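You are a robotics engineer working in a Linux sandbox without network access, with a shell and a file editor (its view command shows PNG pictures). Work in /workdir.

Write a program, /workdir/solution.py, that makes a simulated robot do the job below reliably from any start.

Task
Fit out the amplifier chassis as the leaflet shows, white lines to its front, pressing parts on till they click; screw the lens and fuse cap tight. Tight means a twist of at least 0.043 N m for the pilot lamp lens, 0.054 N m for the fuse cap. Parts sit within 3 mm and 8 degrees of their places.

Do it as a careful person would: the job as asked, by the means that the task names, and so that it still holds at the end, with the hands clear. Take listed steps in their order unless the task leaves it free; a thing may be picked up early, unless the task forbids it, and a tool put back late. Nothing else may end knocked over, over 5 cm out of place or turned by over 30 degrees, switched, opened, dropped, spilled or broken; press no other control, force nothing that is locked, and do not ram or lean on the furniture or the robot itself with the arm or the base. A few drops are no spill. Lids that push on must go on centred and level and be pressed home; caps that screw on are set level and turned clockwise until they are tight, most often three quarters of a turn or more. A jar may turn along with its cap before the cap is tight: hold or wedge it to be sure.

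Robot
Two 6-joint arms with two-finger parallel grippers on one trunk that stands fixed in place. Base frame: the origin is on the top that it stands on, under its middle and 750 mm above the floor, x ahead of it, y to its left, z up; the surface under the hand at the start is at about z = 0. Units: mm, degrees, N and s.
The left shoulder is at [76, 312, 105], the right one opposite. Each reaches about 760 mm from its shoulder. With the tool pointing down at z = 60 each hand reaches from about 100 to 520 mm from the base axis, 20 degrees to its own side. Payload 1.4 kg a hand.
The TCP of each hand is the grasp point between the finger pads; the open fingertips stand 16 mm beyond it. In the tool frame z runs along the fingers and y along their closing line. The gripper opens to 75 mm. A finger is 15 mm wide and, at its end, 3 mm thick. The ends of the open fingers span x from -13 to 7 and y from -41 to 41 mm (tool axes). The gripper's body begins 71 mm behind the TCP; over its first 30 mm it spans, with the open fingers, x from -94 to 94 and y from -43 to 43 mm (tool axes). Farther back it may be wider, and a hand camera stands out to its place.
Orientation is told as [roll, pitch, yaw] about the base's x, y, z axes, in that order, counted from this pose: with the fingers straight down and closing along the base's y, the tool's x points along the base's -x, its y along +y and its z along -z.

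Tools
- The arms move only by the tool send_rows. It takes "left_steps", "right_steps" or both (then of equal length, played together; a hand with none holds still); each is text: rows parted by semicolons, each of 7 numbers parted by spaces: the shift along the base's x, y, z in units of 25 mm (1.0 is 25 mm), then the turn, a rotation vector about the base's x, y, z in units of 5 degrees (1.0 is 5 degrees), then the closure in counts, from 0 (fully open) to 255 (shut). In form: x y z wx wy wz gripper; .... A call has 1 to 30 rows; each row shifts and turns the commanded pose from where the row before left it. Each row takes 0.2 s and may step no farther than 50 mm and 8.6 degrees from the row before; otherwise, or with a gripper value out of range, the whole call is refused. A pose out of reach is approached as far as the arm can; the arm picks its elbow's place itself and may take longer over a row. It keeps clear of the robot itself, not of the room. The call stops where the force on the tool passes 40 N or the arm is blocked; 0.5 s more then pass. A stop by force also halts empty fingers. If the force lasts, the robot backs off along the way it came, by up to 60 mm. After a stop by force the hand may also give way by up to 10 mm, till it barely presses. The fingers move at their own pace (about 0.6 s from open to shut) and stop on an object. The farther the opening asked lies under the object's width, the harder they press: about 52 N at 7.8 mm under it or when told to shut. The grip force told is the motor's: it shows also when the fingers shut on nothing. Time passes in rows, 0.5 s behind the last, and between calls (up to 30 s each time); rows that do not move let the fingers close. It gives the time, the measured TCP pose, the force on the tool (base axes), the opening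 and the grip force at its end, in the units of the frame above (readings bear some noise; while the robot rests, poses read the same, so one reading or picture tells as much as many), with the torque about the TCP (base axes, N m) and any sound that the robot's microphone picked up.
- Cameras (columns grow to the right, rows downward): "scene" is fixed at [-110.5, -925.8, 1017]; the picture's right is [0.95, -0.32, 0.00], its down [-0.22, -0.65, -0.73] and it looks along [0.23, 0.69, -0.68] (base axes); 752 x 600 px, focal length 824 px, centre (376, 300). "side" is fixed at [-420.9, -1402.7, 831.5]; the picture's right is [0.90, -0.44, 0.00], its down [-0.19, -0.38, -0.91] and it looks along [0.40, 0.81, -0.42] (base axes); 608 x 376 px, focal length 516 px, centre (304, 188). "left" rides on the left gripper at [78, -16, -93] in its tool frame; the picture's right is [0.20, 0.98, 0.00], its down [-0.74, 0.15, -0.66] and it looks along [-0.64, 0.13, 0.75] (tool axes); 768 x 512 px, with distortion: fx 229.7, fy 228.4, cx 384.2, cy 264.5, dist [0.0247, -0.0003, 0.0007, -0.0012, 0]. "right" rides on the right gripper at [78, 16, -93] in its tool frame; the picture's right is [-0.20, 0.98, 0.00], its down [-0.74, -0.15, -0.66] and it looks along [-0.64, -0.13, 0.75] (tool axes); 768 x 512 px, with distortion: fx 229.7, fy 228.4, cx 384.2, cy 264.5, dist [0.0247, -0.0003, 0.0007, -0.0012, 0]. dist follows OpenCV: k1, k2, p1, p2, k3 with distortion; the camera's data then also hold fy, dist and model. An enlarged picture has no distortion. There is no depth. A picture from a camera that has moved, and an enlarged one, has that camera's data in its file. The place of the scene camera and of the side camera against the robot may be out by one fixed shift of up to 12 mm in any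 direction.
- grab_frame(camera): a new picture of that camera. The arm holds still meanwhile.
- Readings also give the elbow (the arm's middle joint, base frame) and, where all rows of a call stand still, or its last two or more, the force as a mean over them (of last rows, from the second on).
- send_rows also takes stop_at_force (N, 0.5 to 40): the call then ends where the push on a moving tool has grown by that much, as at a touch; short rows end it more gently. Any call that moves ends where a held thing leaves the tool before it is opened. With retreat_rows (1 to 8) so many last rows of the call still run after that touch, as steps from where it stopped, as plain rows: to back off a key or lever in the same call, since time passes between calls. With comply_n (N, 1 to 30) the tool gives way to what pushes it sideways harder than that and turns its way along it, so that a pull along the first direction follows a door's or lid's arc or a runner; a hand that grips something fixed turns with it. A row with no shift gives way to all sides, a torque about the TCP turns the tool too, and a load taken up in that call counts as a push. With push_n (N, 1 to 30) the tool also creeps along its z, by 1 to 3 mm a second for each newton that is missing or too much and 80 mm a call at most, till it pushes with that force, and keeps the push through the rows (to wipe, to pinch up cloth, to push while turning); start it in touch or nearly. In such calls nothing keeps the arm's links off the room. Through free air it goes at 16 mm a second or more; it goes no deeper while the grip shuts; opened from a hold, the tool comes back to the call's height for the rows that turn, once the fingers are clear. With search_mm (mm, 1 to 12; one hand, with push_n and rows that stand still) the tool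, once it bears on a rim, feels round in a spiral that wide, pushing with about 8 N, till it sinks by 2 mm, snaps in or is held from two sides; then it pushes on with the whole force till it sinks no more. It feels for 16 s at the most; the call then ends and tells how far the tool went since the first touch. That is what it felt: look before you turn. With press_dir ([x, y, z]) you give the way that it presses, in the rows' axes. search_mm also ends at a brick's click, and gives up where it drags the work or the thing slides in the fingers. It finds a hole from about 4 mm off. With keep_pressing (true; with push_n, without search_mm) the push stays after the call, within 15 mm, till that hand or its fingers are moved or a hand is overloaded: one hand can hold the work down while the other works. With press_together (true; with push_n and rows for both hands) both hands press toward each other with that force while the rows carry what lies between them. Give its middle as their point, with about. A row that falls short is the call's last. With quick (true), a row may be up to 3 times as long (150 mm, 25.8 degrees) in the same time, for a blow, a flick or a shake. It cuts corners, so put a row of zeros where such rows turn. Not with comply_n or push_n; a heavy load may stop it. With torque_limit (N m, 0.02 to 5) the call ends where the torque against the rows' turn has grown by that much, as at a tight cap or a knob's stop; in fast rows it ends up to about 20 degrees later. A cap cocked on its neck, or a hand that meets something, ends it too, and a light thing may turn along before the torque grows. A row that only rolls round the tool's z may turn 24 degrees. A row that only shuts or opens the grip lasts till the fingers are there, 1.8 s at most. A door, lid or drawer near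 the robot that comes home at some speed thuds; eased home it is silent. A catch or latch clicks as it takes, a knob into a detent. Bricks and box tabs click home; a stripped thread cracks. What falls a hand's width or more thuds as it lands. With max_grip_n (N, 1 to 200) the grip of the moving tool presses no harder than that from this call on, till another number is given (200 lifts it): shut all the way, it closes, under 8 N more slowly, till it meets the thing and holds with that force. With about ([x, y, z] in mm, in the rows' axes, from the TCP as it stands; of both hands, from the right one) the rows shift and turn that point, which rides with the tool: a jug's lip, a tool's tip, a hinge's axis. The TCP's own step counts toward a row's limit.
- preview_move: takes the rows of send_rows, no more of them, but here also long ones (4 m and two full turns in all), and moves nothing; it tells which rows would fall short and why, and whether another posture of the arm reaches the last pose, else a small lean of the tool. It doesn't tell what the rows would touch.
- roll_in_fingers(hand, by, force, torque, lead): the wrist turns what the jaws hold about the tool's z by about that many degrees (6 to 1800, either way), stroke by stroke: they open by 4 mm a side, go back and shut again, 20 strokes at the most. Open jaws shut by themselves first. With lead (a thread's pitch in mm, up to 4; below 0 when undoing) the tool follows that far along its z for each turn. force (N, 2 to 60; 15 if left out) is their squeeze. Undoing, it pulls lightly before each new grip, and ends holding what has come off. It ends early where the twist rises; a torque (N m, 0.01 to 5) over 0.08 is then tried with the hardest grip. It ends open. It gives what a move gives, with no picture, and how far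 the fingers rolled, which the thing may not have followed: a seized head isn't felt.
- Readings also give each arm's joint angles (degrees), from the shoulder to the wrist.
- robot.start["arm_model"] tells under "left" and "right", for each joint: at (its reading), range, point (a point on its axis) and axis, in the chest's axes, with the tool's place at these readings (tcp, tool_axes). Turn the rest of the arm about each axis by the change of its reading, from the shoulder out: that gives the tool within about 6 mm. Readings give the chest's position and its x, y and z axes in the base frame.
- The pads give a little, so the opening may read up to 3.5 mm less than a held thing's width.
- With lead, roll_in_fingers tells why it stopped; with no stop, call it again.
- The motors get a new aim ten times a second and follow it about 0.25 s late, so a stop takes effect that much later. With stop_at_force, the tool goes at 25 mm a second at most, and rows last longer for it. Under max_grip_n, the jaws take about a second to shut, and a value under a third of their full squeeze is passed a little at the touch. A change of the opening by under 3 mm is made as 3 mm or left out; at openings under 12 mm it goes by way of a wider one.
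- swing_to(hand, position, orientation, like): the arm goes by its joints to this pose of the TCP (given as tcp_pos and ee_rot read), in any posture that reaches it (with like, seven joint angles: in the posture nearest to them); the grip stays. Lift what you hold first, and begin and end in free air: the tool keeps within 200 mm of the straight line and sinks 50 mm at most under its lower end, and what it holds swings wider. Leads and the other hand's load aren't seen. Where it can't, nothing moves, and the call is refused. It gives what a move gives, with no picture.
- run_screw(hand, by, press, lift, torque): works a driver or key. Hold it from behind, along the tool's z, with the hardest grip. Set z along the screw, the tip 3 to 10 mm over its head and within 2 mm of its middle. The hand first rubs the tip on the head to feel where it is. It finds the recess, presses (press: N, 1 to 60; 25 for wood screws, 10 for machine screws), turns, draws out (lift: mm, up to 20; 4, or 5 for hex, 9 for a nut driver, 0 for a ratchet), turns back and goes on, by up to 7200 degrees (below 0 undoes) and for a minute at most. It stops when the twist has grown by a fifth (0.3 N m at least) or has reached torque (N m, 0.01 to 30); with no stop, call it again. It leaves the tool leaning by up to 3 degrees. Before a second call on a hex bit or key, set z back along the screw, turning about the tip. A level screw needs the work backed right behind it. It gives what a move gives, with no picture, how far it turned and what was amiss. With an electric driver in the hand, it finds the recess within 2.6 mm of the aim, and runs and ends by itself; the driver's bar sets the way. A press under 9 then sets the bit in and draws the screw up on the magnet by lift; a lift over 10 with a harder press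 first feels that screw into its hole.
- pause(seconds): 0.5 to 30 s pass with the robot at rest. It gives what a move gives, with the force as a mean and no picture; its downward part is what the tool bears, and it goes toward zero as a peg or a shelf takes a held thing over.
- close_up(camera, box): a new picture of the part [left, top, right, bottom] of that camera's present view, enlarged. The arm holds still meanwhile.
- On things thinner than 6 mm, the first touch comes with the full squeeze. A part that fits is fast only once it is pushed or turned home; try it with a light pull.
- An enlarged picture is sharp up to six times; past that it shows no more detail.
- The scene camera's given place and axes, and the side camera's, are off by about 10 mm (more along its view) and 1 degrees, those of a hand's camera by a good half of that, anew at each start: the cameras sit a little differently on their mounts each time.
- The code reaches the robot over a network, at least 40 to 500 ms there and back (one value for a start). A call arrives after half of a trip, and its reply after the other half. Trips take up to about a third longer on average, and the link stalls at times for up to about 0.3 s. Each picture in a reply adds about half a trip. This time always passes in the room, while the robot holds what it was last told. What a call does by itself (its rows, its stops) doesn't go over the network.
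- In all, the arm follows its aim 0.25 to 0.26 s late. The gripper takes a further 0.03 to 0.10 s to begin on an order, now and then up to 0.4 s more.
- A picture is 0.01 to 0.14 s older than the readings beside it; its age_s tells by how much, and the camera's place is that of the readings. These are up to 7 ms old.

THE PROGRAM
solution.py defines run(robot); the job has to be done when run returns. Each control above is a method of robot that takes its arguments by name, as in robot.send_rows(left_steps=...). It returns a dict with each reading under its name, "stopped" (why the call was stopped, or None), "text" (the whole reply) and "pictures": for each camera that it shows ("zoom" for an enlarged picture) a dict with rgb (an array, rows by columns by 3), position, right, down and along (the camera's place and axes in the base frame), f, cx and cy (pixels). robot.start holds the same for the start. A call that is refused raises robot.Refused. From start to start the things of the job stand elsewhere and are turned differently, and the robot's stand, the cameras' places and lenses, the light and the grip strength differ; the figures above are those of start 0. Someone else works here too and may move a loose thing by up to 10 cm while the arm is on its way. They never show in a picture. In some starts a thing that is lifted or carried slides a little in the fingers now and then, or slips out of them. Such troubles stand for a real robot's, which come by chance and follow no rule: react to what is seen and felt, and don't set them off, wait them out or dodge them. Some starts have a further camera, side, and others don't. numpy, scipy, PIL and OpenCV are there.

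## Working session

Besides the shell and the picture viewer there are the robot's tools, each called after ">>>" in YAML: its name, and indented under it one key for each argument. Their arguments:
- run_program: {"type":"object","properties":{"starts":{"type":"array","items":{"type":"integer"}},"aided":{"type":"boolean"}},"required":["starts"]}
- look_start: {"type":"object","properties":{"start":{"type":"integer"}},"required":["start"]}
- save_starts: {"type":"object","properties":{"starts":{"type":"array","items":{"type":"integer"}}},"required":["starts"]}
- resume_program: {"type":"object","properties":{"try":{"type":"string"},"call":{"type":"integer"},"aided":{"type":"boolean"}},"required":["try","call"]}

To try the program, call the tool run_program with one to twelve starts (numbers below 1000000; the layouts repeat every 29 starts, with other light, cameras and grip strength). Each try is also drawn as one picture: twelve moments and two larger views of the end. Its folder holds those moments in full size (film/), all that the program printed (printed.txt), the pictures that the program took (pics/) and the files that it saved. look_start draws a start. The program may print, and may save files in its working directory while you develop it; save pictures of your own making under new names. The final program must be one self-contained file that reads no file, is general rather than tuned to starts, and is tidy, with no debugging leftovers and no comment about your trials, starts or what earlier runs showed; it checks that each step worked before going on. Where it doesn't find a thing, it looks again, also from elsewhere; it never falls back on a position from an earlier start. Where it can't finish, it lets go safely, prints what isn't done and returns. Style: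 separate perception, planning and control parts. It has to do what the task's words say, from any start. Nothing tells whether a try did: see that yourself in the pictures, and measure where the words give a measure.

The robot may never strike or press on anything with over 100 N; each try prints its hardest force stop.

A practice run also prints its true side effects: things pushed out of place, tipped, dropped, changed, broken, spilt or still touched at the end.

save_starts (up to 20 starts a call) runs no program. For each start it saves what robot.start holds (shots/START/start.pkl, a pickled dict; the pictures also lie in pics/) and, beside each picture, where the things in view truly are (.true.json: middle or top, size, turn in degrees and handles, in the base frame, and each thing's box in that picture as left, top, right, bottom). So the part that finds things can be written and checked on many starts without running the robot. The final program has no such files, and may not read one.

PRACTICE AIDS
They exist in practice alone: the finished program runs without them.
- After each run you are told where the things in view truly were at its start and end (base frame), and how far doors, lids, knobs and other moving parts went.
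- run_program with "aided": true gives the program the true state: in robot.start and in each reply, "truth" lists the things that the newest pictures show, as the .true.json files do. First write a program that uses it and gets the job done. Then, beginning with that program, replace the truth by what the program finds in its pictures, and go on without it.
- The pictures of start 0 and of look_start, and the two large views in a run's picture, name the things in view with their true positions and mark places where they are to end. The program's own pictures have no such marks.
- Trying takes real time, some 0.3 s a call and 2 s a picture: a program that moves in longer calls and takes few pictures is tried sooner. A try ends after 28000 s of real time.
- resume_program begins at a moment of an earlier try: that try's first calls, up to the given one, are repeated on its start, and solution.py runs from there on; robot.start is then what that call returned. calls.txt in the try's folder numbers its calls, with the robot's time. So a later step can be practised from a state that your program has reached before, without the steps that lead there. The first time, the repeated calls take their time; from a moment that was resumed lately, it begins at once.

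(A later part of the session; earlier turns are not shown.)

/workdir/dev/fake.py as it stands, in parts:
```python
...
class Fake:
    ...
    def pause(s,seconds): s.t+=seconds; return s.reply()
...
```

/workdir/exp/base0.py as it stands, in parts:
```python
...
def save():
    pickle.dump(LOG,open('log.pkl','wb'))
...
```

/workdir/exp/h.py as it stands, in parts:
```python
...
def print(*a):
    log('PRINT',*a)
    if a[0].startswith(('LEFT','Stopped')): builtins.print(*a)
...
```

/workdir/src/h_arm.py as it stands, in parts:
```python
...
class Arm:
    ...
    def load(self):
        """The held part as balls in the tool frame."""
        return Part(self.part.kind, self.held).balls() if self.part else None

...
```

View /workdir/v/end_035_1.png

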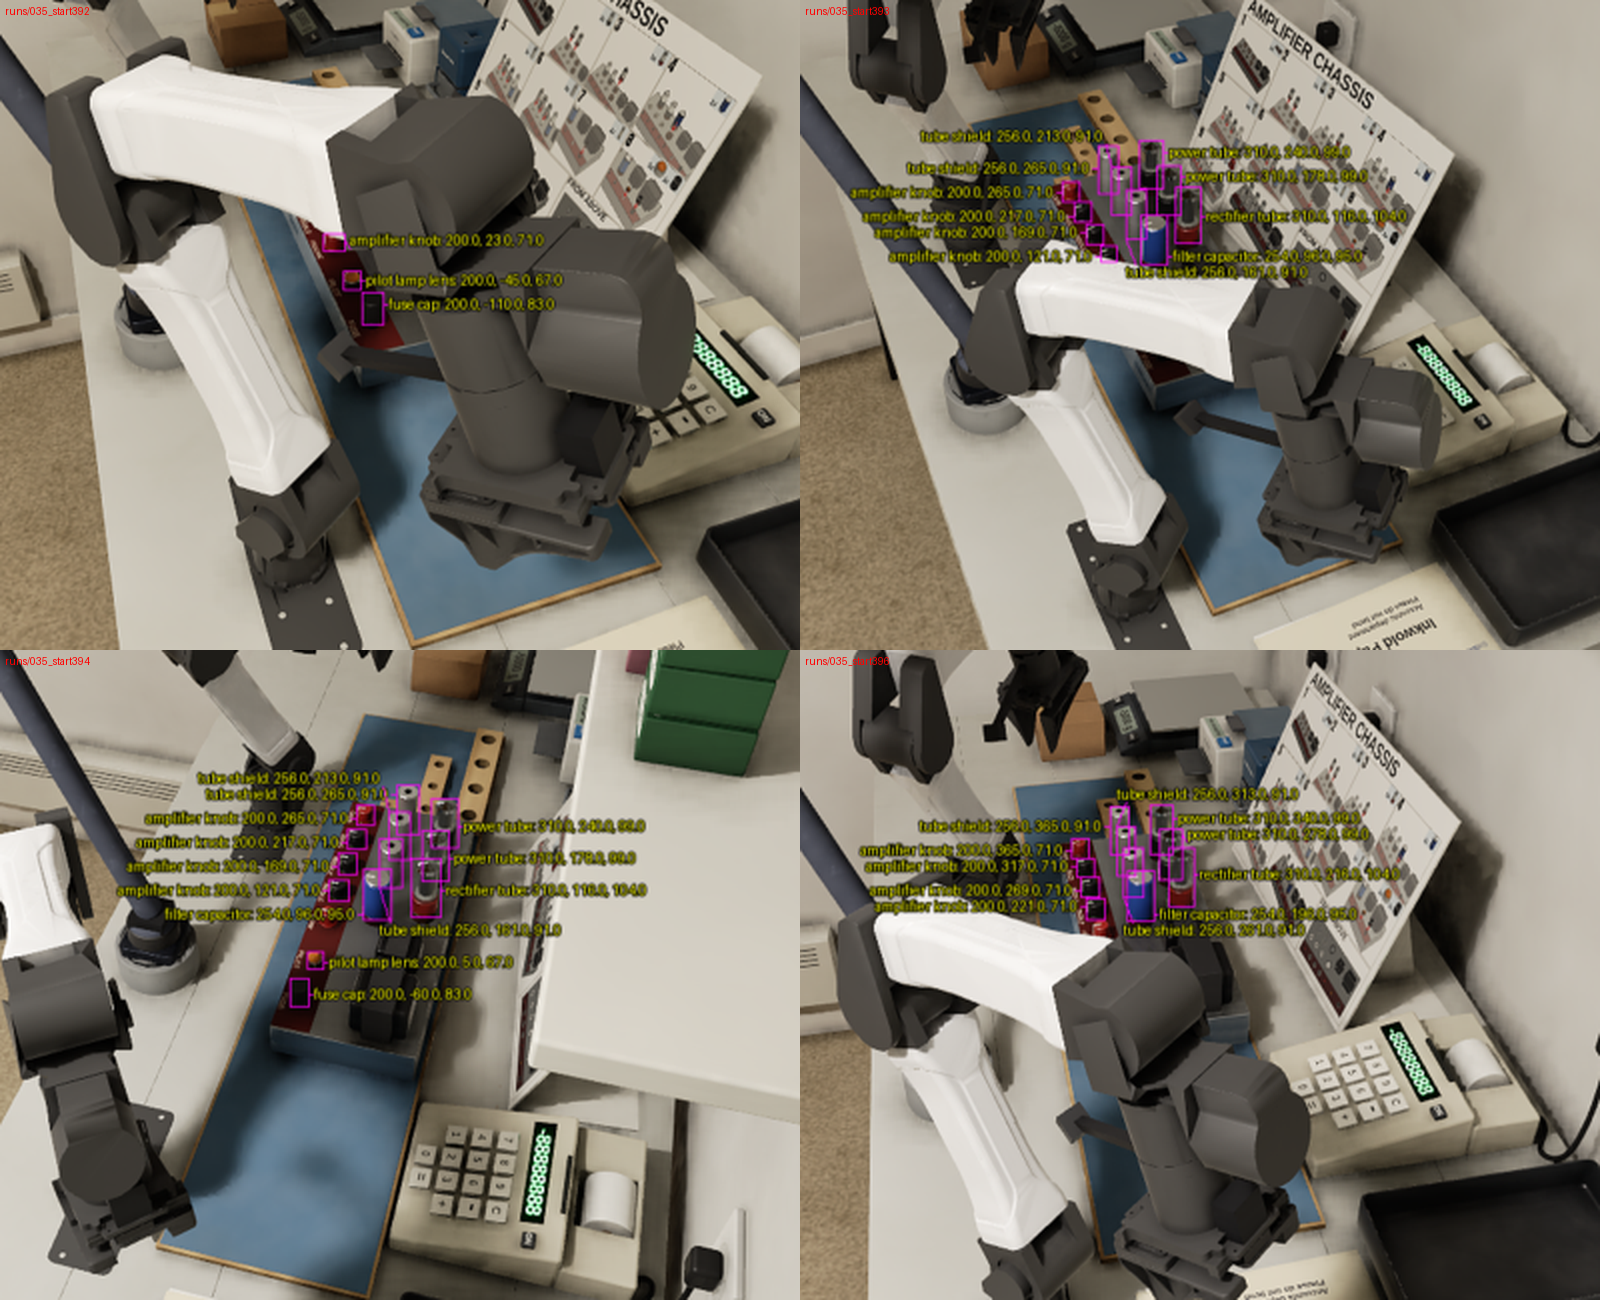

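```bash
cd /workdir; cat > dev/endp.py <<'EOF'
import sys,glob,re,os
from PIL import Image, ImageDraw
run=sys.argv[1]
ds=sorted(glob.glob(f'runs/{run}_start*'))
for k in range(0,len(ds),6):
    M=Image.new('RGB',(1536,1536))
    for i,d in enumerate(ds[k:k+6]):
        fs=sorted(glob.glob(d+'/pics/*.png'),key=lambda f:int(os.path.basename(f).split('_')[0]))
        print(d,len(fs),[os.path.basename(f) for f in fs[-6:]])
        f=[f for f in fs if 'zoom' not in f][-1]
        im=Image.open(f).convert('RGB').resize((768,512))
        ImageDraw.Draw(im).text((5,5),f,fill=(255,0,0))
        M.paste(im,((i%2)*768,(i//2)*512))
    M.save(f'v/endp_{run}_{k//6}.png')
EOF
python3 dev/endp.py 035; grep -n "def run" -A70 solution.py | tail -90
```

```text
runs/035_start378 233 ['943_left.png', '944_zoom.png', '951_left.png', '952_zoom.png', '964_left.png', '965_zoom.png']
runs/035_start382 289 ['1068_left.png', '1069_zoom.png', '1076_left.png', '1077_zoom.png', '1085_left.png', '1086_zoom.png']
runs/035_start383 227 ['898_left.png', '899_zoom.png', '906_left.png', '907_zoom.png', '915_left.png', '916_zoom.png']
runs/035_start386 287 ['1067_left.png', '1068_zoom.png', '1077_left.png', '1078_zoom.png', '1088_left.png', '1089_zoom.png']
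runs/035_start392 333 ['1198_right.png', '1199_zoom.png', '1206_right.png', '1207_zoom.png', '1216_right.png', '1217_zoom.png']
runs/035_start393 259 ['1002_right.png', '1003_zoom.png', '1011_right.png', '1012_zoom.png', '1023_right.png', '1024_zoom.png']
runs/035_start394 251 ['982_right.png', '983_zoom.png', '990_right.png', '991_zoom.png', '1003_right.png', '1004_zoom.png']
runs/035_start396 261 ['1084_left.png', '1085_zoom.png', '1093_left.png', '1094_zoom.png', '1103_left.png', '1104_zoom.png']
runs/035_start397 239 ['928_left.png', '929_zoom.png', '936_left.png', '937_zoom.png', '946_left.png', '947_zoom.png']
runs/035_start398 213 ['856_left.png', '857_zoom.png', '865_left.png', '866_zoom.png', '877_left.png', '878_zoom.png']
runs/035_start399 241 ['970_left.png', '971_zoom.png', '980_left.png', '981_zoom.png', '990_left.png', '991_zoom.png']
runs/035_start400 275 ['1056_left.png', '1057_zoom.png', '1064_left.png', '1065_zoom.png', '1079_left.png', '1080_zoom.png']
3008:    def run(self):
3009-        self.cell.unfold()
3010-        for arm in self.cell.arms:
3011-            self.cell.survey(arm)
3012-        for arm in self.cell.arms:
3013-            self.cell.complete_survey(arm)
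3014-        while self.seats:
3015-            self.fill(self.seats[0])
3016-            self.seats.pop(0)
3017-
3018-    def drop_off(self, arm):
3019-        """Lowers the held part straight down onto whatever is there, and lets go."""
3020-        self.touch_down(arm, arm.tool, 200)
3021-        arm.release(arm.gap + 12)
3022-        arm.glide(shifted(arm.aimed, 30 * EZ))
3023-
3024-    def finish(self):
3025-        """Lets go safely of what is still held, and takes the hands away."""
3026-        for arm in self.cell.arms:
3027-            steps = [lambda: arm.part and self.put_down(arm, self.seats[0]), lambda: arm.part and self.drop_off(arm),
3028-                     lambda: self.cell.rest(arm)]
3029-            for step in steps:
3030-                try:
3031-                    step()
3032-                except Setback as setback:
3033-                    print(f"While clearing away: {setback}.")
3034-
3035-
3036:def run(robot):
3037-    cv2.setNumThreads(1)
3038-    job = Job(robot)
3039-    try:
3040-        job.run()
3041-    except Exception as reason:  # whatever has stopped the job, the hands have to let go safely
3042-        print(f"Stopped: {reason}.")
3043-    job.finish()
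3044-    print("Not done: " + "; ".join(f"{seat.kind.name} on the {seat.name}" for seat in job.seats) if job.seats else "All parts are fitted.")
```

View /workdir/v/endp_035_1.png

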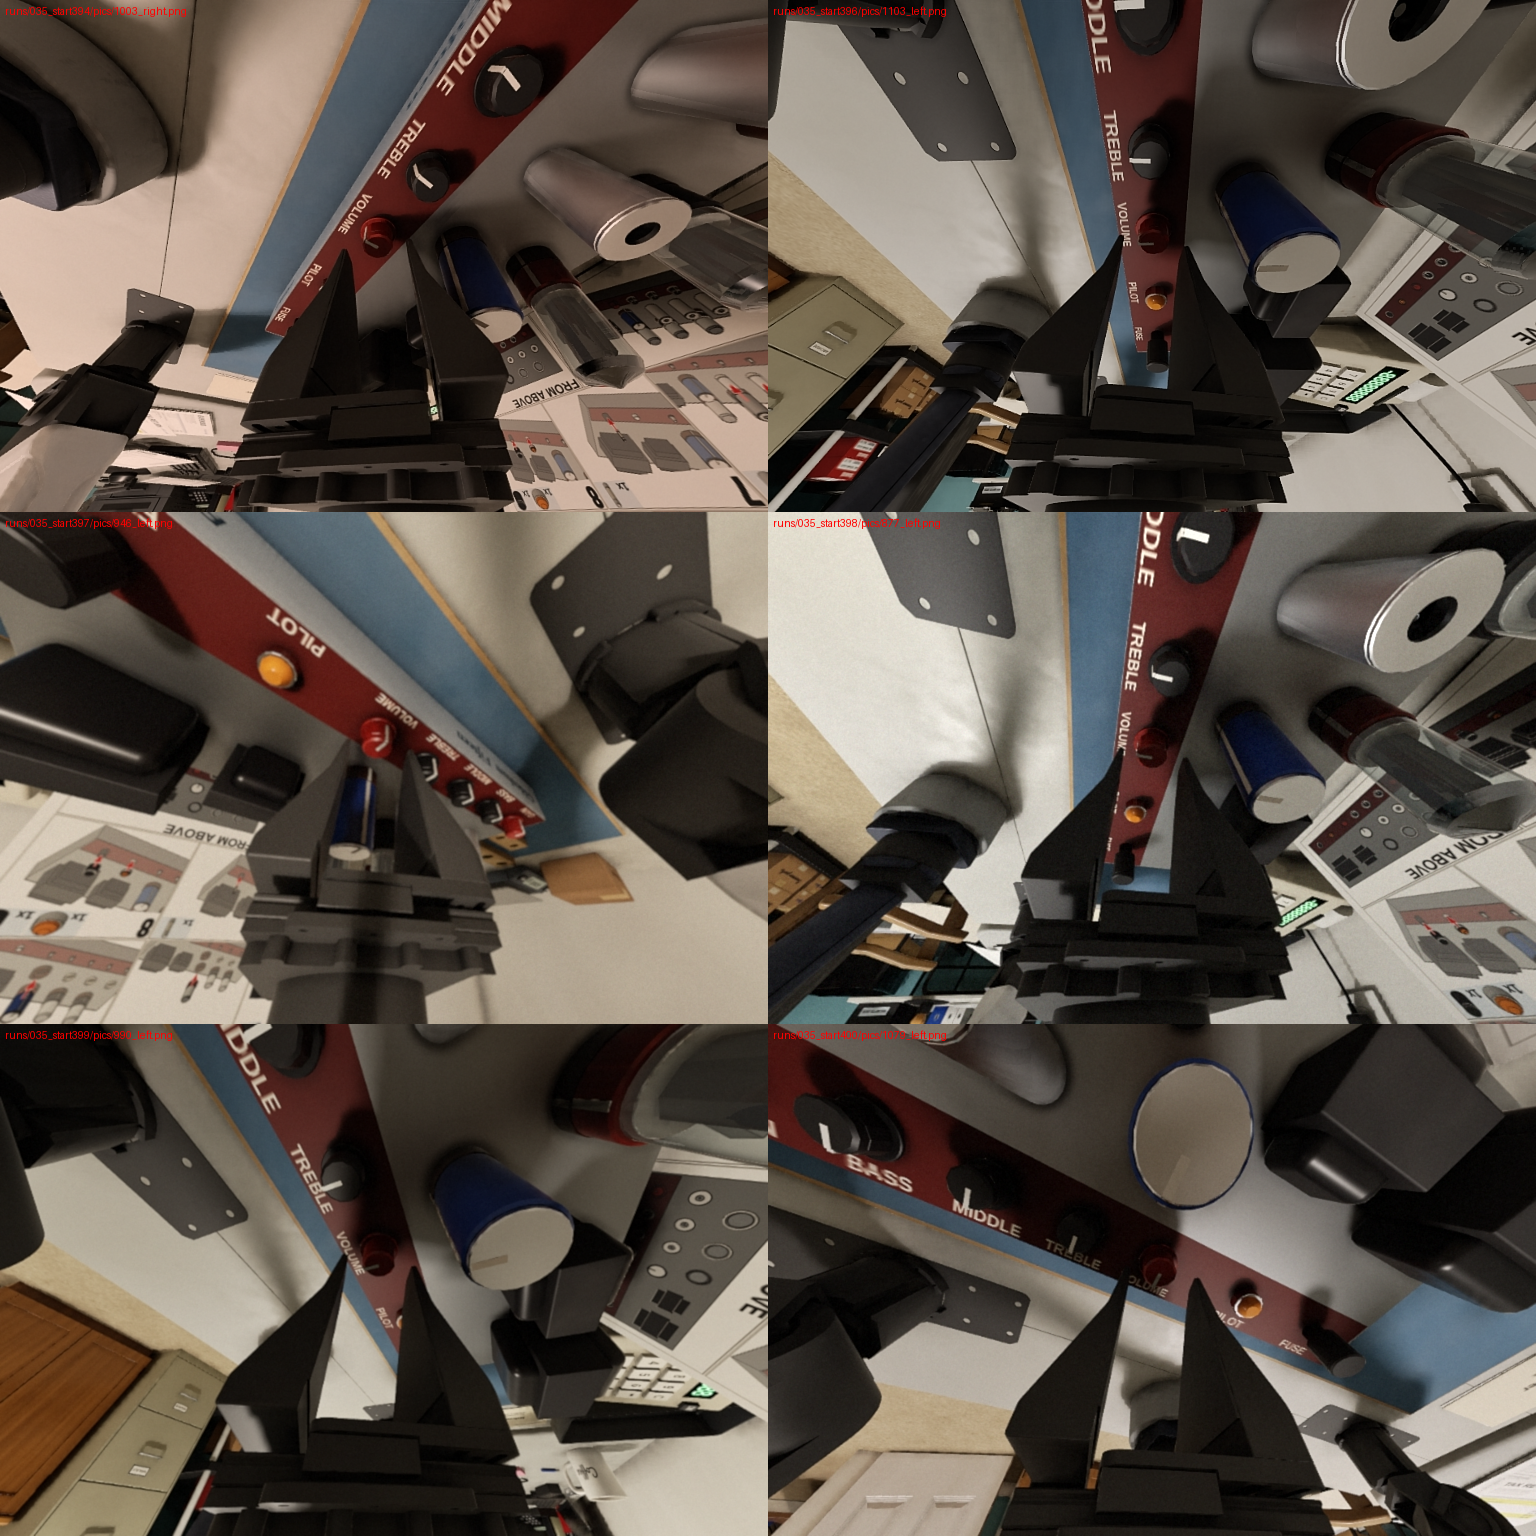

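View /workdir/v/endp_035_0.png

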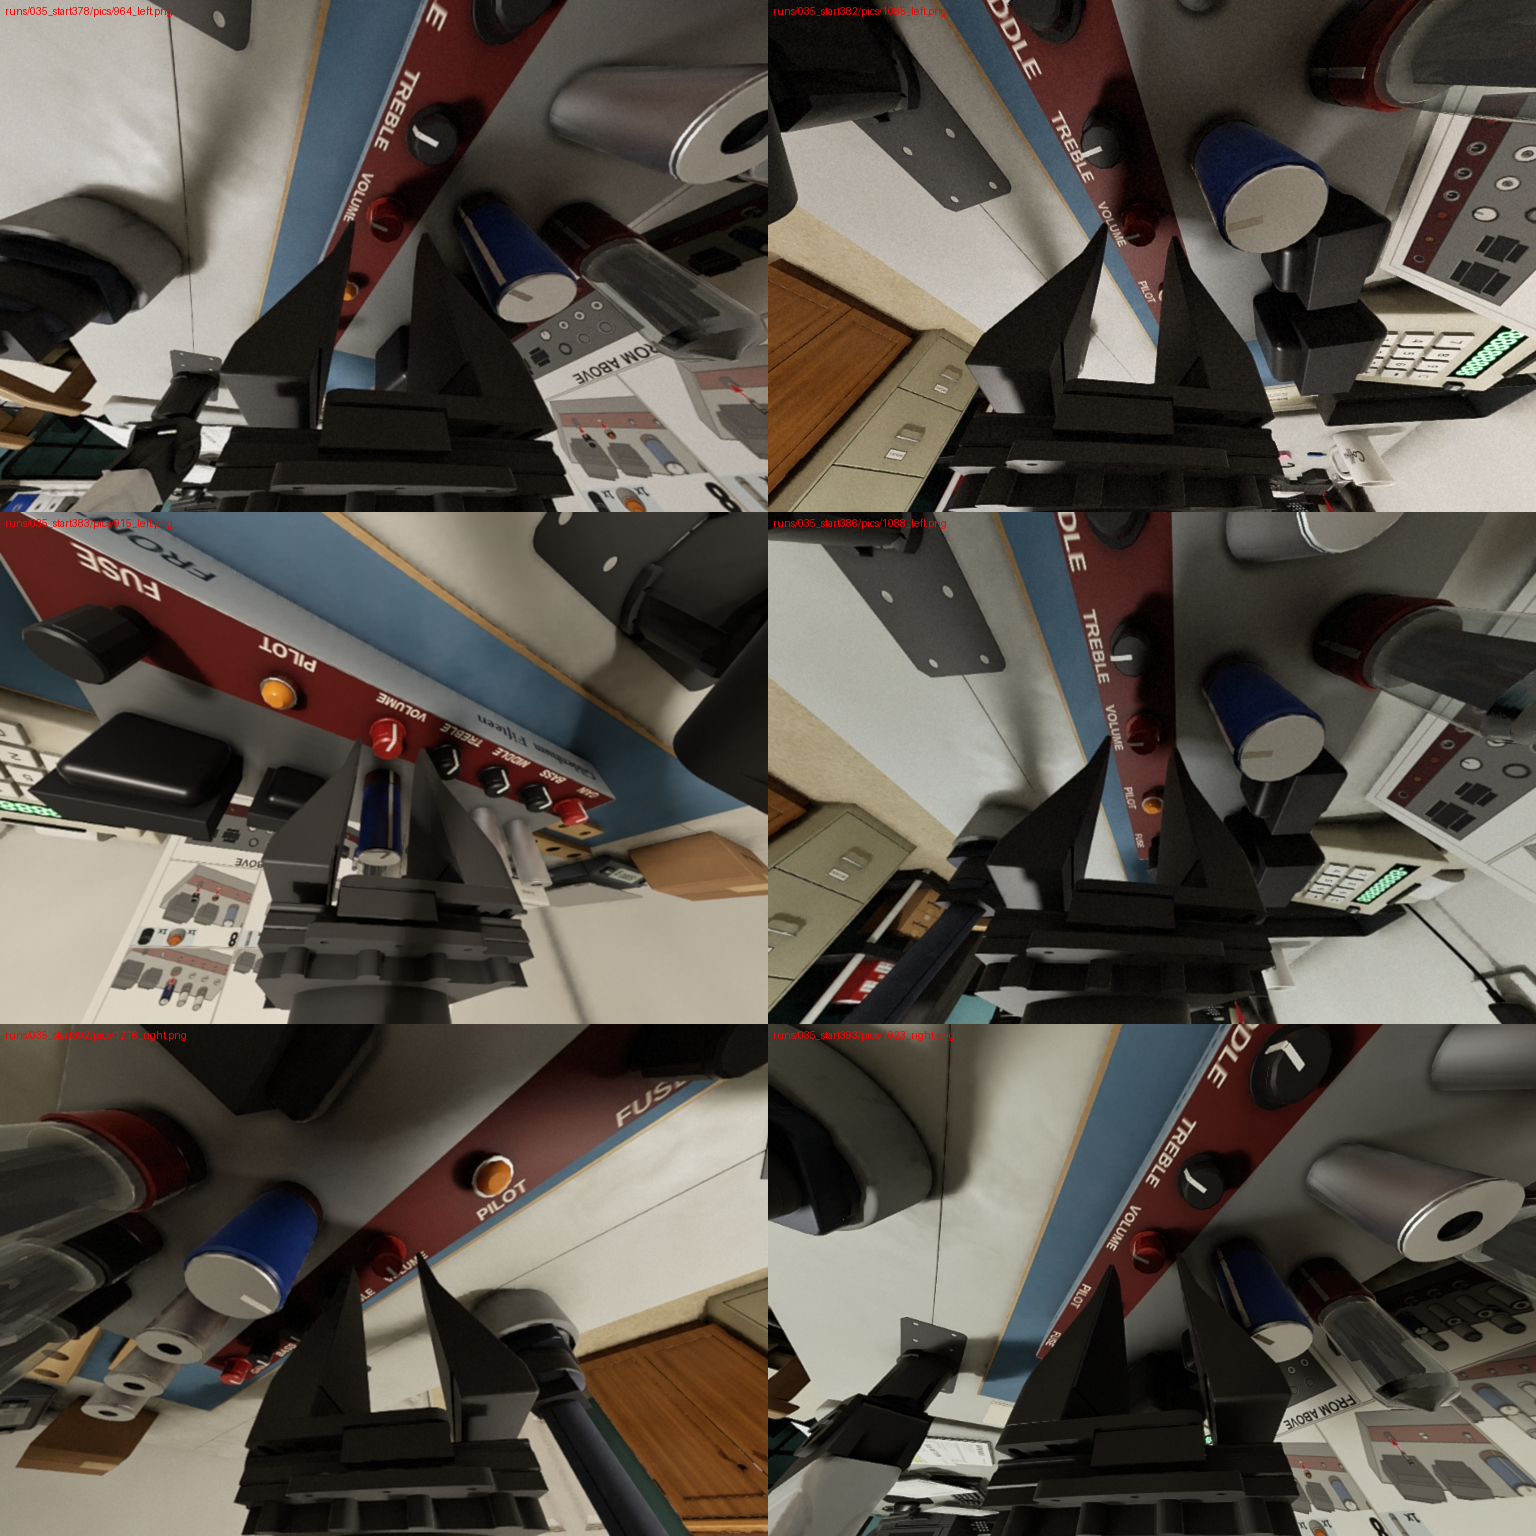

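```bash
cd /workdir; awk '$2>1000 && $2<1500' runs/035_start400/calls.txt | awk '{printf "%s:%s:%s ", $1,$2,substr($4,1,1)}' | fold -w 200; echo; grep -n "is held up" -B28 -A6 solution.py | sed -n 1,90p
```

```text
637:1000.8:s 638:1001.9:s 639:1002.7:s 640:1003.5:s 641:1004.7:s 642:1004.8:g 643:1005.1:c 644:1011.9:s 645:1018.6:s 646:1018.8:g 647:1018.9:c 648:1020.0:s 649:1021.0:s 650:1022.0:s 651:1023.8:s 652:1
025.2:s 653:1030.2:s 654:1030.3:g 655:1030.5:c 656:1031.7:s 657:1032.6:s 658:1033.8:s 659:1034.8:s 660:1036.2:s 661:1037.7:s 662:1041.5:s 663:1042.3:s 664:1043.4:s 665:1047.0:s 666:1047.8:s 667:1048.7
:s 668:1050.3:s 669:1054.2:s 670:1055.0:s 671:1056.0:s 672:1059.5:s 673:1061.2:s 674:1065.2:s 675:1066.0:s 676:1067.1:s 677:1070.5:s 678:1071.9:s 679:1076.0:s 680:1076.8:s 681:1077.8:s 682:1081.3:s 68
3:1082.1:s 684:1083.5:s 685:1087.4:s 686:1088.2:s 687:1089.3:s 688:1092.8:s 689:1093.6:s 690:1095.0:s 691:1098.8:s 692:1099.7:s 693:1100.7:s 694:1104.2:s 695:1105.0:s 696:1105.8:s 697:1107.3:s 698:111
1.1:s 699:1111.9:s 700:1113.0:s 701:1116.4:s 702:1117.2:s 703:1118.6:s 704:1122.5:s 705:1123.3:s 706:1124.3:s 707:1127.8:s 708:1128.7:s 709:1129.5:s 710:1130.9:s 711:1134.8:s 712:1135.6:s 713:1136.4:s
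 714:1139.8:s 715:1140.7:s 716:1142.1:s 717:1145.9:s 718:1146.7:s 719:1147.8:s 720:1151.2:s 721:1152.0:s 722:1152.9:s 723:1154.3:s 724:1158.1:s 725:1158.9:s 726:1159.9:s 727:1163.4:s 728:1164.2:s 729:
1165.0:s 730:1166.4:s 731:1169.1:s 732:1170.4:p 733:1171.4:s 734:1172.5:p 735:1173.4:s 736:1174.4:s 737:1175.6:s 738:1175.7:g 739:1176.0:c 740:1183.7:s 741:1183.8:g 742:1184.0:c 743:1185.0:s 744:1186.
1:s 745:1187.1:s 746:1188.5:s 747:1189.9:s 748:1196.5:s 749:1196.6:g 750:1196.8:c 751:1197.8:s 752:1198.8:s 753:1199.6:s 754:1200.4:s 755:1202.4:s 756:1208.9:s 757:1218.8:s 758:1219.6:s 759:1220.6:s 7
60:1225.8:s 761:1226.7:s 762:1227.9:s 763:1234.5:s 764:1235.3:s 765:1236.4:s 766:1241.6:s 767:1242.8:s 768:1249.1:s 769:1249.9:s 770:1250.9:s 771:1256.2:s 772:1257.0:s 773:1258.0:s 774:1264.2:s 775:12
65.0:s 776:1266.1:s 777:1271.3:s 778:1272.5:s 779:1280.8:s 780:1281.6:s 781:1282.6:s 782:1288.0:s 783:1289.0:s 784:1295.2:s 785:1296.1:s 786:1297.4:s 787:1302.7:s 788:1303.5:s 789:1304.3:s 790:1305.5:
s 791:1309.3:s 792:1310.4:p 793:1311.5:s 794:1312.6:p 795:1313.4:s 796:1314.4:s 797:1315.6:s 798:1315.7:g 799:1316.0:c 800:1320.1:s 801:1320.2:g 802:1320.4:c 803:1321.4:s 804:1322.4:s 805:1323.4:s 806
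:1324.5:s 807:1325.9:s 808:1333.2:s 809:1334.2:s 810:1334.3:g 811:1334.5:c 812:1336.2:s 813:1337.2:s 814:1338.0:s 815:1339.0:s 816:1340.0:s 817:1341.3:s 818:1344.9:s 819:1351.7:s 820:1351.8:g 821:1352
.0:c 822:1353.0:s 823:1354.1:s 824:1354.9:s 825:1355.9:s 826:1357.5:s 827:1365.3:s 828:1366.3:s 829:1366.4:g 830:1366.7:c 831:1368.0:s 832:1369.2:s 833:1370.6:s 834:1372.0:s 835:1373.2:s 836:1374.7:s 
837:1375.7:s 838:1376.9:s 839:1377.0:g 840:1377.2:c 841:1381.3:s 842:1389.9:s 843:1390.0:g 844:1390.2:c 845:1391.2:s 846:1392.5:s 847:1393.3:s 848:1394.2:s 849:1395.0:s 850:1397.1:s 851:1398.6:s 852:1
400.0:s 853:1400.1:g 854:1400.2:c 855:1401.4:s 856:1402.5:s 857:1403.5:s 858:1404.6:s 859:1405.5:s 860:1406.9:s 861:1408.5:s 862:1415.0:s 863:1415.1:g 864:1415.4:c 865:1417.7:s 866:1417.8:g 867:1418.1
:c 868:1422.9:s 869:1423.0:g 870:1423.2:c 871:1425.1:s 872:1426.1:s 873:1427.0:s 874:1428.0:s 875:1429.1:s 876:1430.4:s 877:1432.0:s 878:1436.3:s 879:1436.4:g 880:1436.7:c 881:1437.7:s 882:1438.8:s 88
3:1439.8:s 884:1440.8:s 885:1442.4:s 886:1448.3:s 887:1448.5:g 888:1448.7:c 889:1449.7:s 890:1450.5:s 891:1451.4:s 892:1452.6:s 893:1454.0:s 894:1455.4:s 895:1456.6:s 896:1457.8:s 897:1459.7:s 898:146
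0.7:s 899:1462.0:s 900:1462.1:g 901:1462.3:c 902:1469.9:s 903:1473.4:s 904:1473.5:g 905:1473.7:c 906:1474.7:s 907:1475.8:s 908:1476.8:s 909:1477.9:s 910:1479.6:s 911:1482.5:s 912:1482.7:g 913:1482.9:c
 914:1484.7:s 915:1485.7:s 916:1486.5:s 917:1487.5:s 918:1488.7:s 919:1490.0:s 920:1494.0:s 
2237-                raise Setback(f"a move was refused: {refusal}")
2238-            stopped = self.reply["stopped"]
2239-            self.aim = self.read if stopped else poses[-1]
2240-            if self.part and (stopped or self.gap < 0.5 * self.held_gap):
2241-                self._note(self.robot.pause(seconds=0.5))
2242-                if self.gap < 0.5 * self.held_gap:
2243-                    raise Setback(f"the {self.part.kind.name} has left the fingers")
2244-            if stopped or "out of reach" in self.reply["text"]:
2245-                return stopped or "a pose is out of its reach"
2246-        return None
2247-
2248-    def _send_all(self, aims, **options):
2249-        stopped = self._send(aims, **options)
2250-        if stopped:
2251-            raise Setback(f"the {self.name} arm was stopped: {stopped}")
2252-
2253-    def follow(self, path, stride=42.0):
2254-        """Goes through a path of postures in free air, slowing down at its corners."""
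2255-        aims, self.aim = [], self.read
2256-        for a, b in zip(path, path[1:]):
2257-            fine = [self.kinematics.forward(q) for q in np.linspace(a, b, 17)]
2258-            gaps = np.array([pose_gap(A, B) for A, B in zip(fine, fine[1:])]).max(0) * 16
2259-            count = math.ceil(max(gaps[0] / stride, gaps[1] / 8.2, 0.01))
2260-            pace = np.concatenate([[0.35], np.ones(count - 1), [0.45, 0.2]])
2261-            aims += [self.kinematics.forward(a + (b - a) * share) for share in np.cumsum(pace) / pace.sum()]
2262-            self._note_swing(b)
2263-        self._send_all(aims)
2264-        if pose_gap(self.read, self.aim)[0] > 22:
2265:            raise Setback(f"the {self.name} arm is held up")
2266-
2267-    def _pressing(self, q, force, outward=0.0):
2268-        """The joints to aim for, so that the held part's foot, stopped at a posture, presses down."""
2269-        kinematics = self.kinematics
2270-        return np.clip(kinematics.pressing(q, self.held[:3, 3], force, outward), kinematics.low + 1, kinematics.high - 1)
2271-
```

```bash
cd /workdir; awk '$2>=1490' runs/035_start400/calls.txt | awk '{printf "%s:%s:%s ", $1,$2,substr($4,1,1)}' | fold -w 200; echo; ls runs/035_start400/pics | grep png | sort -n | tail -75 | tr '\n' ' '; cat runs/035_start400/pics/990_zoom.json | head -c 600
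```

```text
919:1490.0:s 920:1494.0:s 921:1501.5:s 922:1503.8:s 923:1503.9:g 924:1504.1:c 925:1505.4:s 926:1506.4:s 927:1507.2:s 928:1508.3:s 929:1509.9:s 930:1515.7:s 931:1515.8:g 932:1516.1:c 933:1517.1:s 934:1
517.9:s 935:1519.1:s 936:1520.5:s 937:1522.0:s 938:1523.2:s 939:1524.8:s 940:1525.8:s 941:1527.0:s 942:1527.1:g 943:1527.4:c 944:1534.1:s 945:1539.4:s 946:1539.5:g 947:1539.7:c 948:1540.8:s 949:1541.8
:s 950:1542.8:s 951:1543.8:s 952:1545.5:s 953:1551.6:s 954:1553.3:s 955:1554.4:s 956:1554.5:g 957:1554.8:c 958:1561.1:s 959:1562.4:s 960:1564.2:s 961:1564.3:g 962:1564.5:c 963:1566.3:s 964:1566.5:g 96
5:1566.6:c 966:1568.3:s 967:1569.4:s 968:1570.4:s 969:1571.2:s 970:1572.6:s 971:1573.6:s 972:1574.8:s 973:1581.0:s 974:1589.0:s 975:1589.2:g 976:1589.4:c 977:1590.5:s 978:1591.6:s 979:1592.7:s 980:159
3.5:s 981:1594.5:s 982:1596.2:s 983:1603.3:s 984:1603.4:g 985:1603.6:c 986:1604.9:s 987:1605.7:s 988:1607.0:s 989:1608.2:s 990:1609.4:s 991:1610.8:s 992:1611.9:s 993:1613.1:s 994:1613.2:g 995:1613.4:c
 996:1620.1:s 997:1620.2:g 998:1620.4:c 999:1621.5:s 1000:1622.6:s 1001:1623.6:s 1002:1624.7:s 1003:1626.1:s 1004:1631.6:s 1005:1631.7:g 1006:1632.0:c 1007:1633.3:s 1008:1634.1:s 1009:1635.0:s 1010:16
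35.8:s 1011:1637.2:s 1012:1643.7:s 1013:1645.2:s 1014:1646.8:s 1015:1648.4:s 1016:1650.8:s 1017:1651.8:s 1018:1653.1:s 1019:1653.2:g 1020:1653.4:c 1021:1660.7:s 1022:1661.7:s 
672_zoom.png 674_left.png 675_zoom.png 683_left.png 684_zoom.png 692_left.png 693_zoom.png 696_right.png 697_zoom.png 705_right.png 706_zoom.png 791_right.png 792_zoom.png 794_right.png 795_zoom.png 803_right.png 804_zoom.png 853_right.png 854_zoom.png 856_right.png 857_zoom.png 866_right.png 867_zoom.png 876_left.png 877_zoom.png 885_left.png 886_zoom.png 895_left.png 896_zoom.png 899_left.png 900_zoom.png 909_left.png 910_zoom.png 920_left.png 921_zoom.png 923_left.png 924_zoom.png 926_left.png 927_zoom.png 936_left.png 937_zoom.png 944_left.png 945_zoom.png 957_left.png 958_zoom.png 961_right.png 962_zoom.png 970_right.png 971_zoom.png 981_left.png 982_zoom.png 989_left.png 990_zoom.png 1000_left.png 1001_zoom.png 1004_right.png 1005_zoom.png 1014_right.png 1015_zoom.png 1020_right.png 1021_zoom.png 1023_right.png 1024_zoom.png 1034_left.png 1035_zoom.png 1043_left.png 1044_zoom.png 1053_left.png 1054_zoom.png 1056_left.png 1057_zoom.png 1064_left.png 1065_zoom.png 1079_left.png 1080_zoom.png {"position": [194.6, 293.6, 195.2], "right": [0.9997, 0.0159, 0.0198], "down": [-0.0017, -0.7346, 0.6784], "along": [0.0252, -0.6783, -0.7344], "f": 573.1, "cx": 361.8, "cy": 258.6, "age_s": 0.039}
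```

```bash
cd /workdir; python3 - <<'EOF'
from PIL import Image, ImageDraw
import json
d='runs/035_start400/pics/'
fs=['899_left','909_left','920_left','923_left','926_left','936_left','944_left','957_left','961_right','970_right','981_left','989_left']
M=Image.new('RGB',(1536,1366))
for i,f in enumerate(fs):
    im=Image.open(d+f+'.png').convert('RGB').resize((512,341))
    j=json.load(open(d+f+'.json'))
    ImageDraw.Draw(im).text((5,5),f+' '+str(j['position']),fill=(255,255,0))
    M.paste(im,((i%3)*512,(i//3)*341))
M.save('v/s400.png')
EOF
```

```text
(no output)
```

View /workdir/v/s400.png

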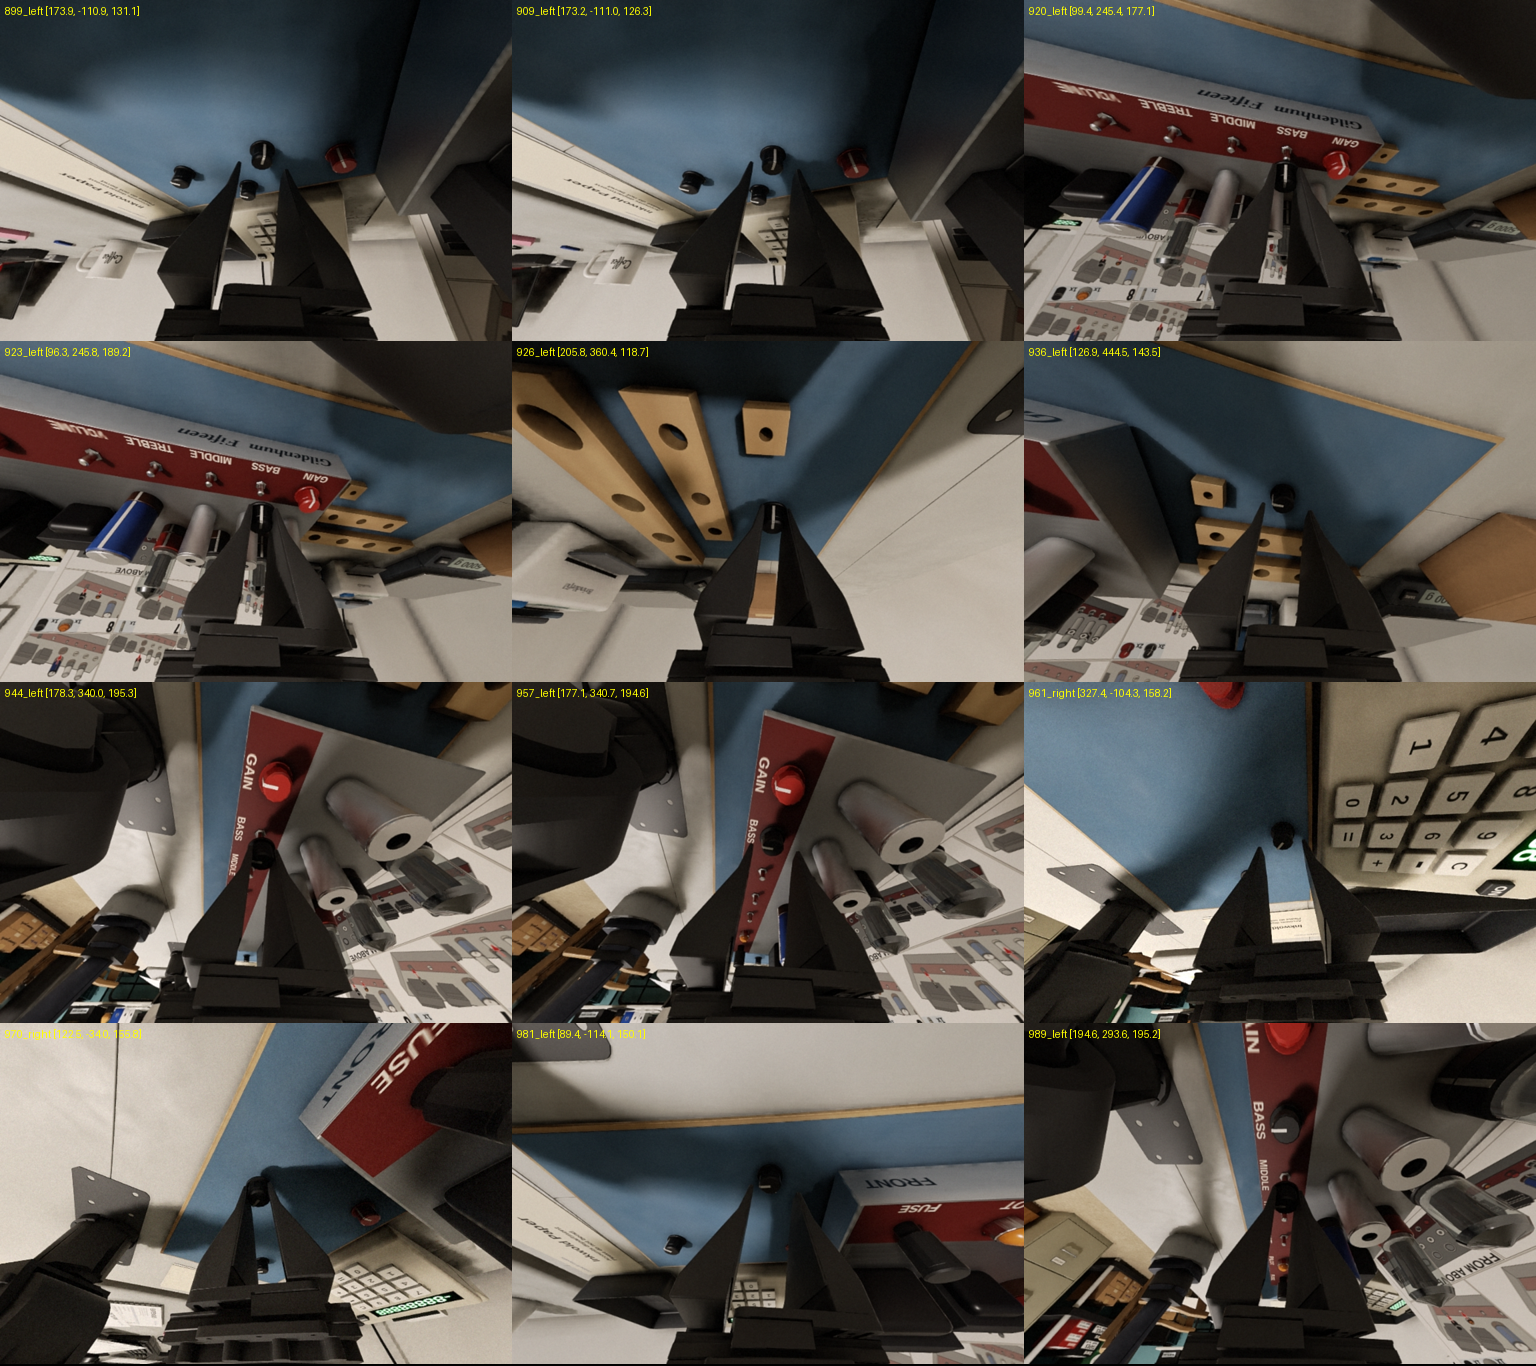

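```bash
cd /workdir; python3 - <<'EOF'
from PIL import Image, ImageDraw
import json
d='runs/035_start400/pics/'
fs=['1000_left','1004_right','1014_right','1020_right','1023_right','1034_left']
M=Image.new('RGB',(1536,1536))
for i,f in enumerate(fs):
    im=Image.open(d+f+'.png').convert('RGB')
    j=json.load(open(d+f+'.json'))
    print(f,j)
    ImageDraw.Draw(im).text((5,5),f+' '+str(j['position']),fill=(255,255,0))
    M.paste(im,((i%2)*768,(i//2)*512))
M.save('v/s400b.png')
EOF
```

```text
1000_left {'position': [199.3, 293.6, 193.1], 'right': [0.9975, -0.0644, 0.0281], 'down': [-0.0666, -0.7389, 0.6706], 'along': [-0.0224, -0.6708, -0.7413], 'f': 229.7, 'cx': 384.2, 'cy': 264.5, 'fy': 228.4, 'dist': [0.0247, -0.0003, 0.0007, -0.0012, 0], 'model': 'radial', 'age_s': 0.045}
1004_right {'position': [295.5, -339.9, 130.8], 'right': [-0.9756, -0.2115, -0.0598], 'down': [-0.17, 0.5539, 0.815], 'along': [-0.1393, 0.8052, -0.5763], 'f': 229.7, 'cx': 384.2, 'cy': 264.5, 'fy': 228.4, 'dist': [0.0247, -0.0003, 0.0007, -0.0012, 0], 'model': 'radial', 'age_s': 0.042}
1014_right {'position': [144.6, 109.7, 171.1], 'right': [-0.8943, 0.4326, 0.1141], 'down': [0.2856, 0.3559, 0.8898], 'along': [0.3443, 0.8284, -0.4418], 'f': 229.7, 'cx': 384.2, 'cy': 264.5, 'fy': 228.4, 'dist': [0.0247, -0.0003, 0.0007, -0.0012, 0], 'model': 'radial', 'age_s': 0.023}
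1020_right {'position': [219.1, -149.0, 138.3], 'right': [-0.4945, -0.8659, -0.0764], 'down': [-0.5699, 0.2566, 0.7806], 'along': [-0.6562, 0.4296, -0.6204], 'f': 229.7, 'cx': 384.2, 'cy': 264.5, 'fy': 228.4, 'dist': [0.0247, -0.0003, 0.0007, -0.0012, 0], 'model': 'radial', 'age_s': 0.045}
1023_right {'position': [221.2, -159.7, 122.1], 'right': [-0.6587, -0.7504, -0.0564], 'down': [-0.4485, 0.3314, 0.8301], 'along': [-0.6042, 0.5719, -0.5549], 'f': 229.7, 'cx': 384.2, 'cy': 264.5, 'fy': 228.4, 'dist': [0.0247, -0.0003, 0.0007, -0.0012, 0], 'model': 'radial', 'age_s': 0.014}
1034_left {'position': [79.5, -91.0, 149.1], 'right': [0.303, 0.9514, -0.0549], 'down': [0.7173, -0.1898, 0.6704], 'along': [0.6274, -0.2426, -0.74], 'f': 229.7, 'cx': 384.2, 'cy': 264.5, 'fy': 228.4, 'dist': [0.0247, -0.0003, 0.0007, -0.0012, 0], 'model': 'radial', 'age_s': 0.036}
```

View /workdir/v/s400b.png

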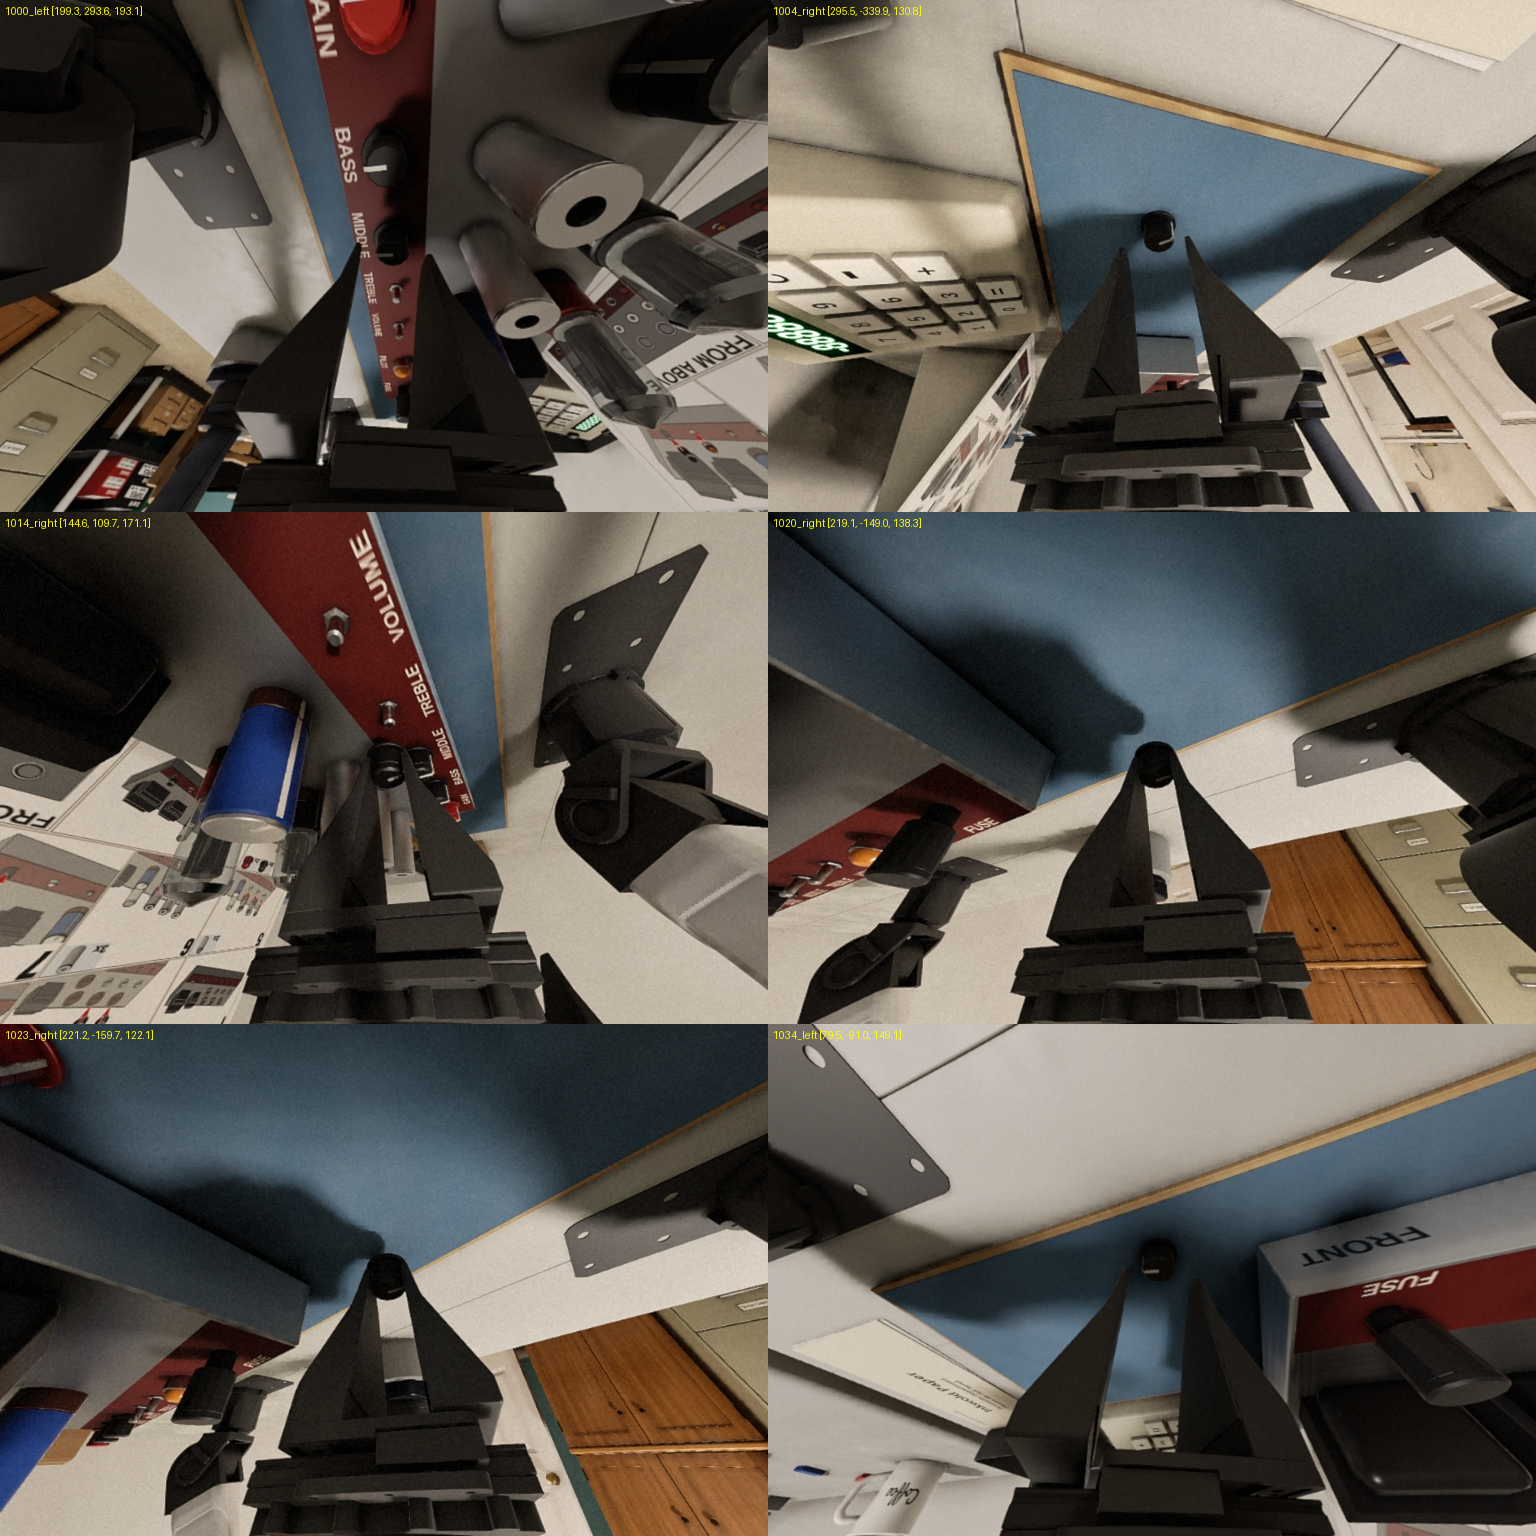

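```bash
cd /workdir; cp solution.py bak/solution_v15_check.py; cat > solution.py <<'EOF'
def run(robot):
    print(robot.start["text"])
    r = robot.pause(seconds=2)
    print(r["text"])
    robot.grab_frame(camera="scene")
    try:
        robot.grab_frame(camera="side")
    except Exception as e:
        print(e)
    robot.grab_frame(camera="left")
    robot.grab_frame(camera="right")
EOF
```

```text
(no output)
```

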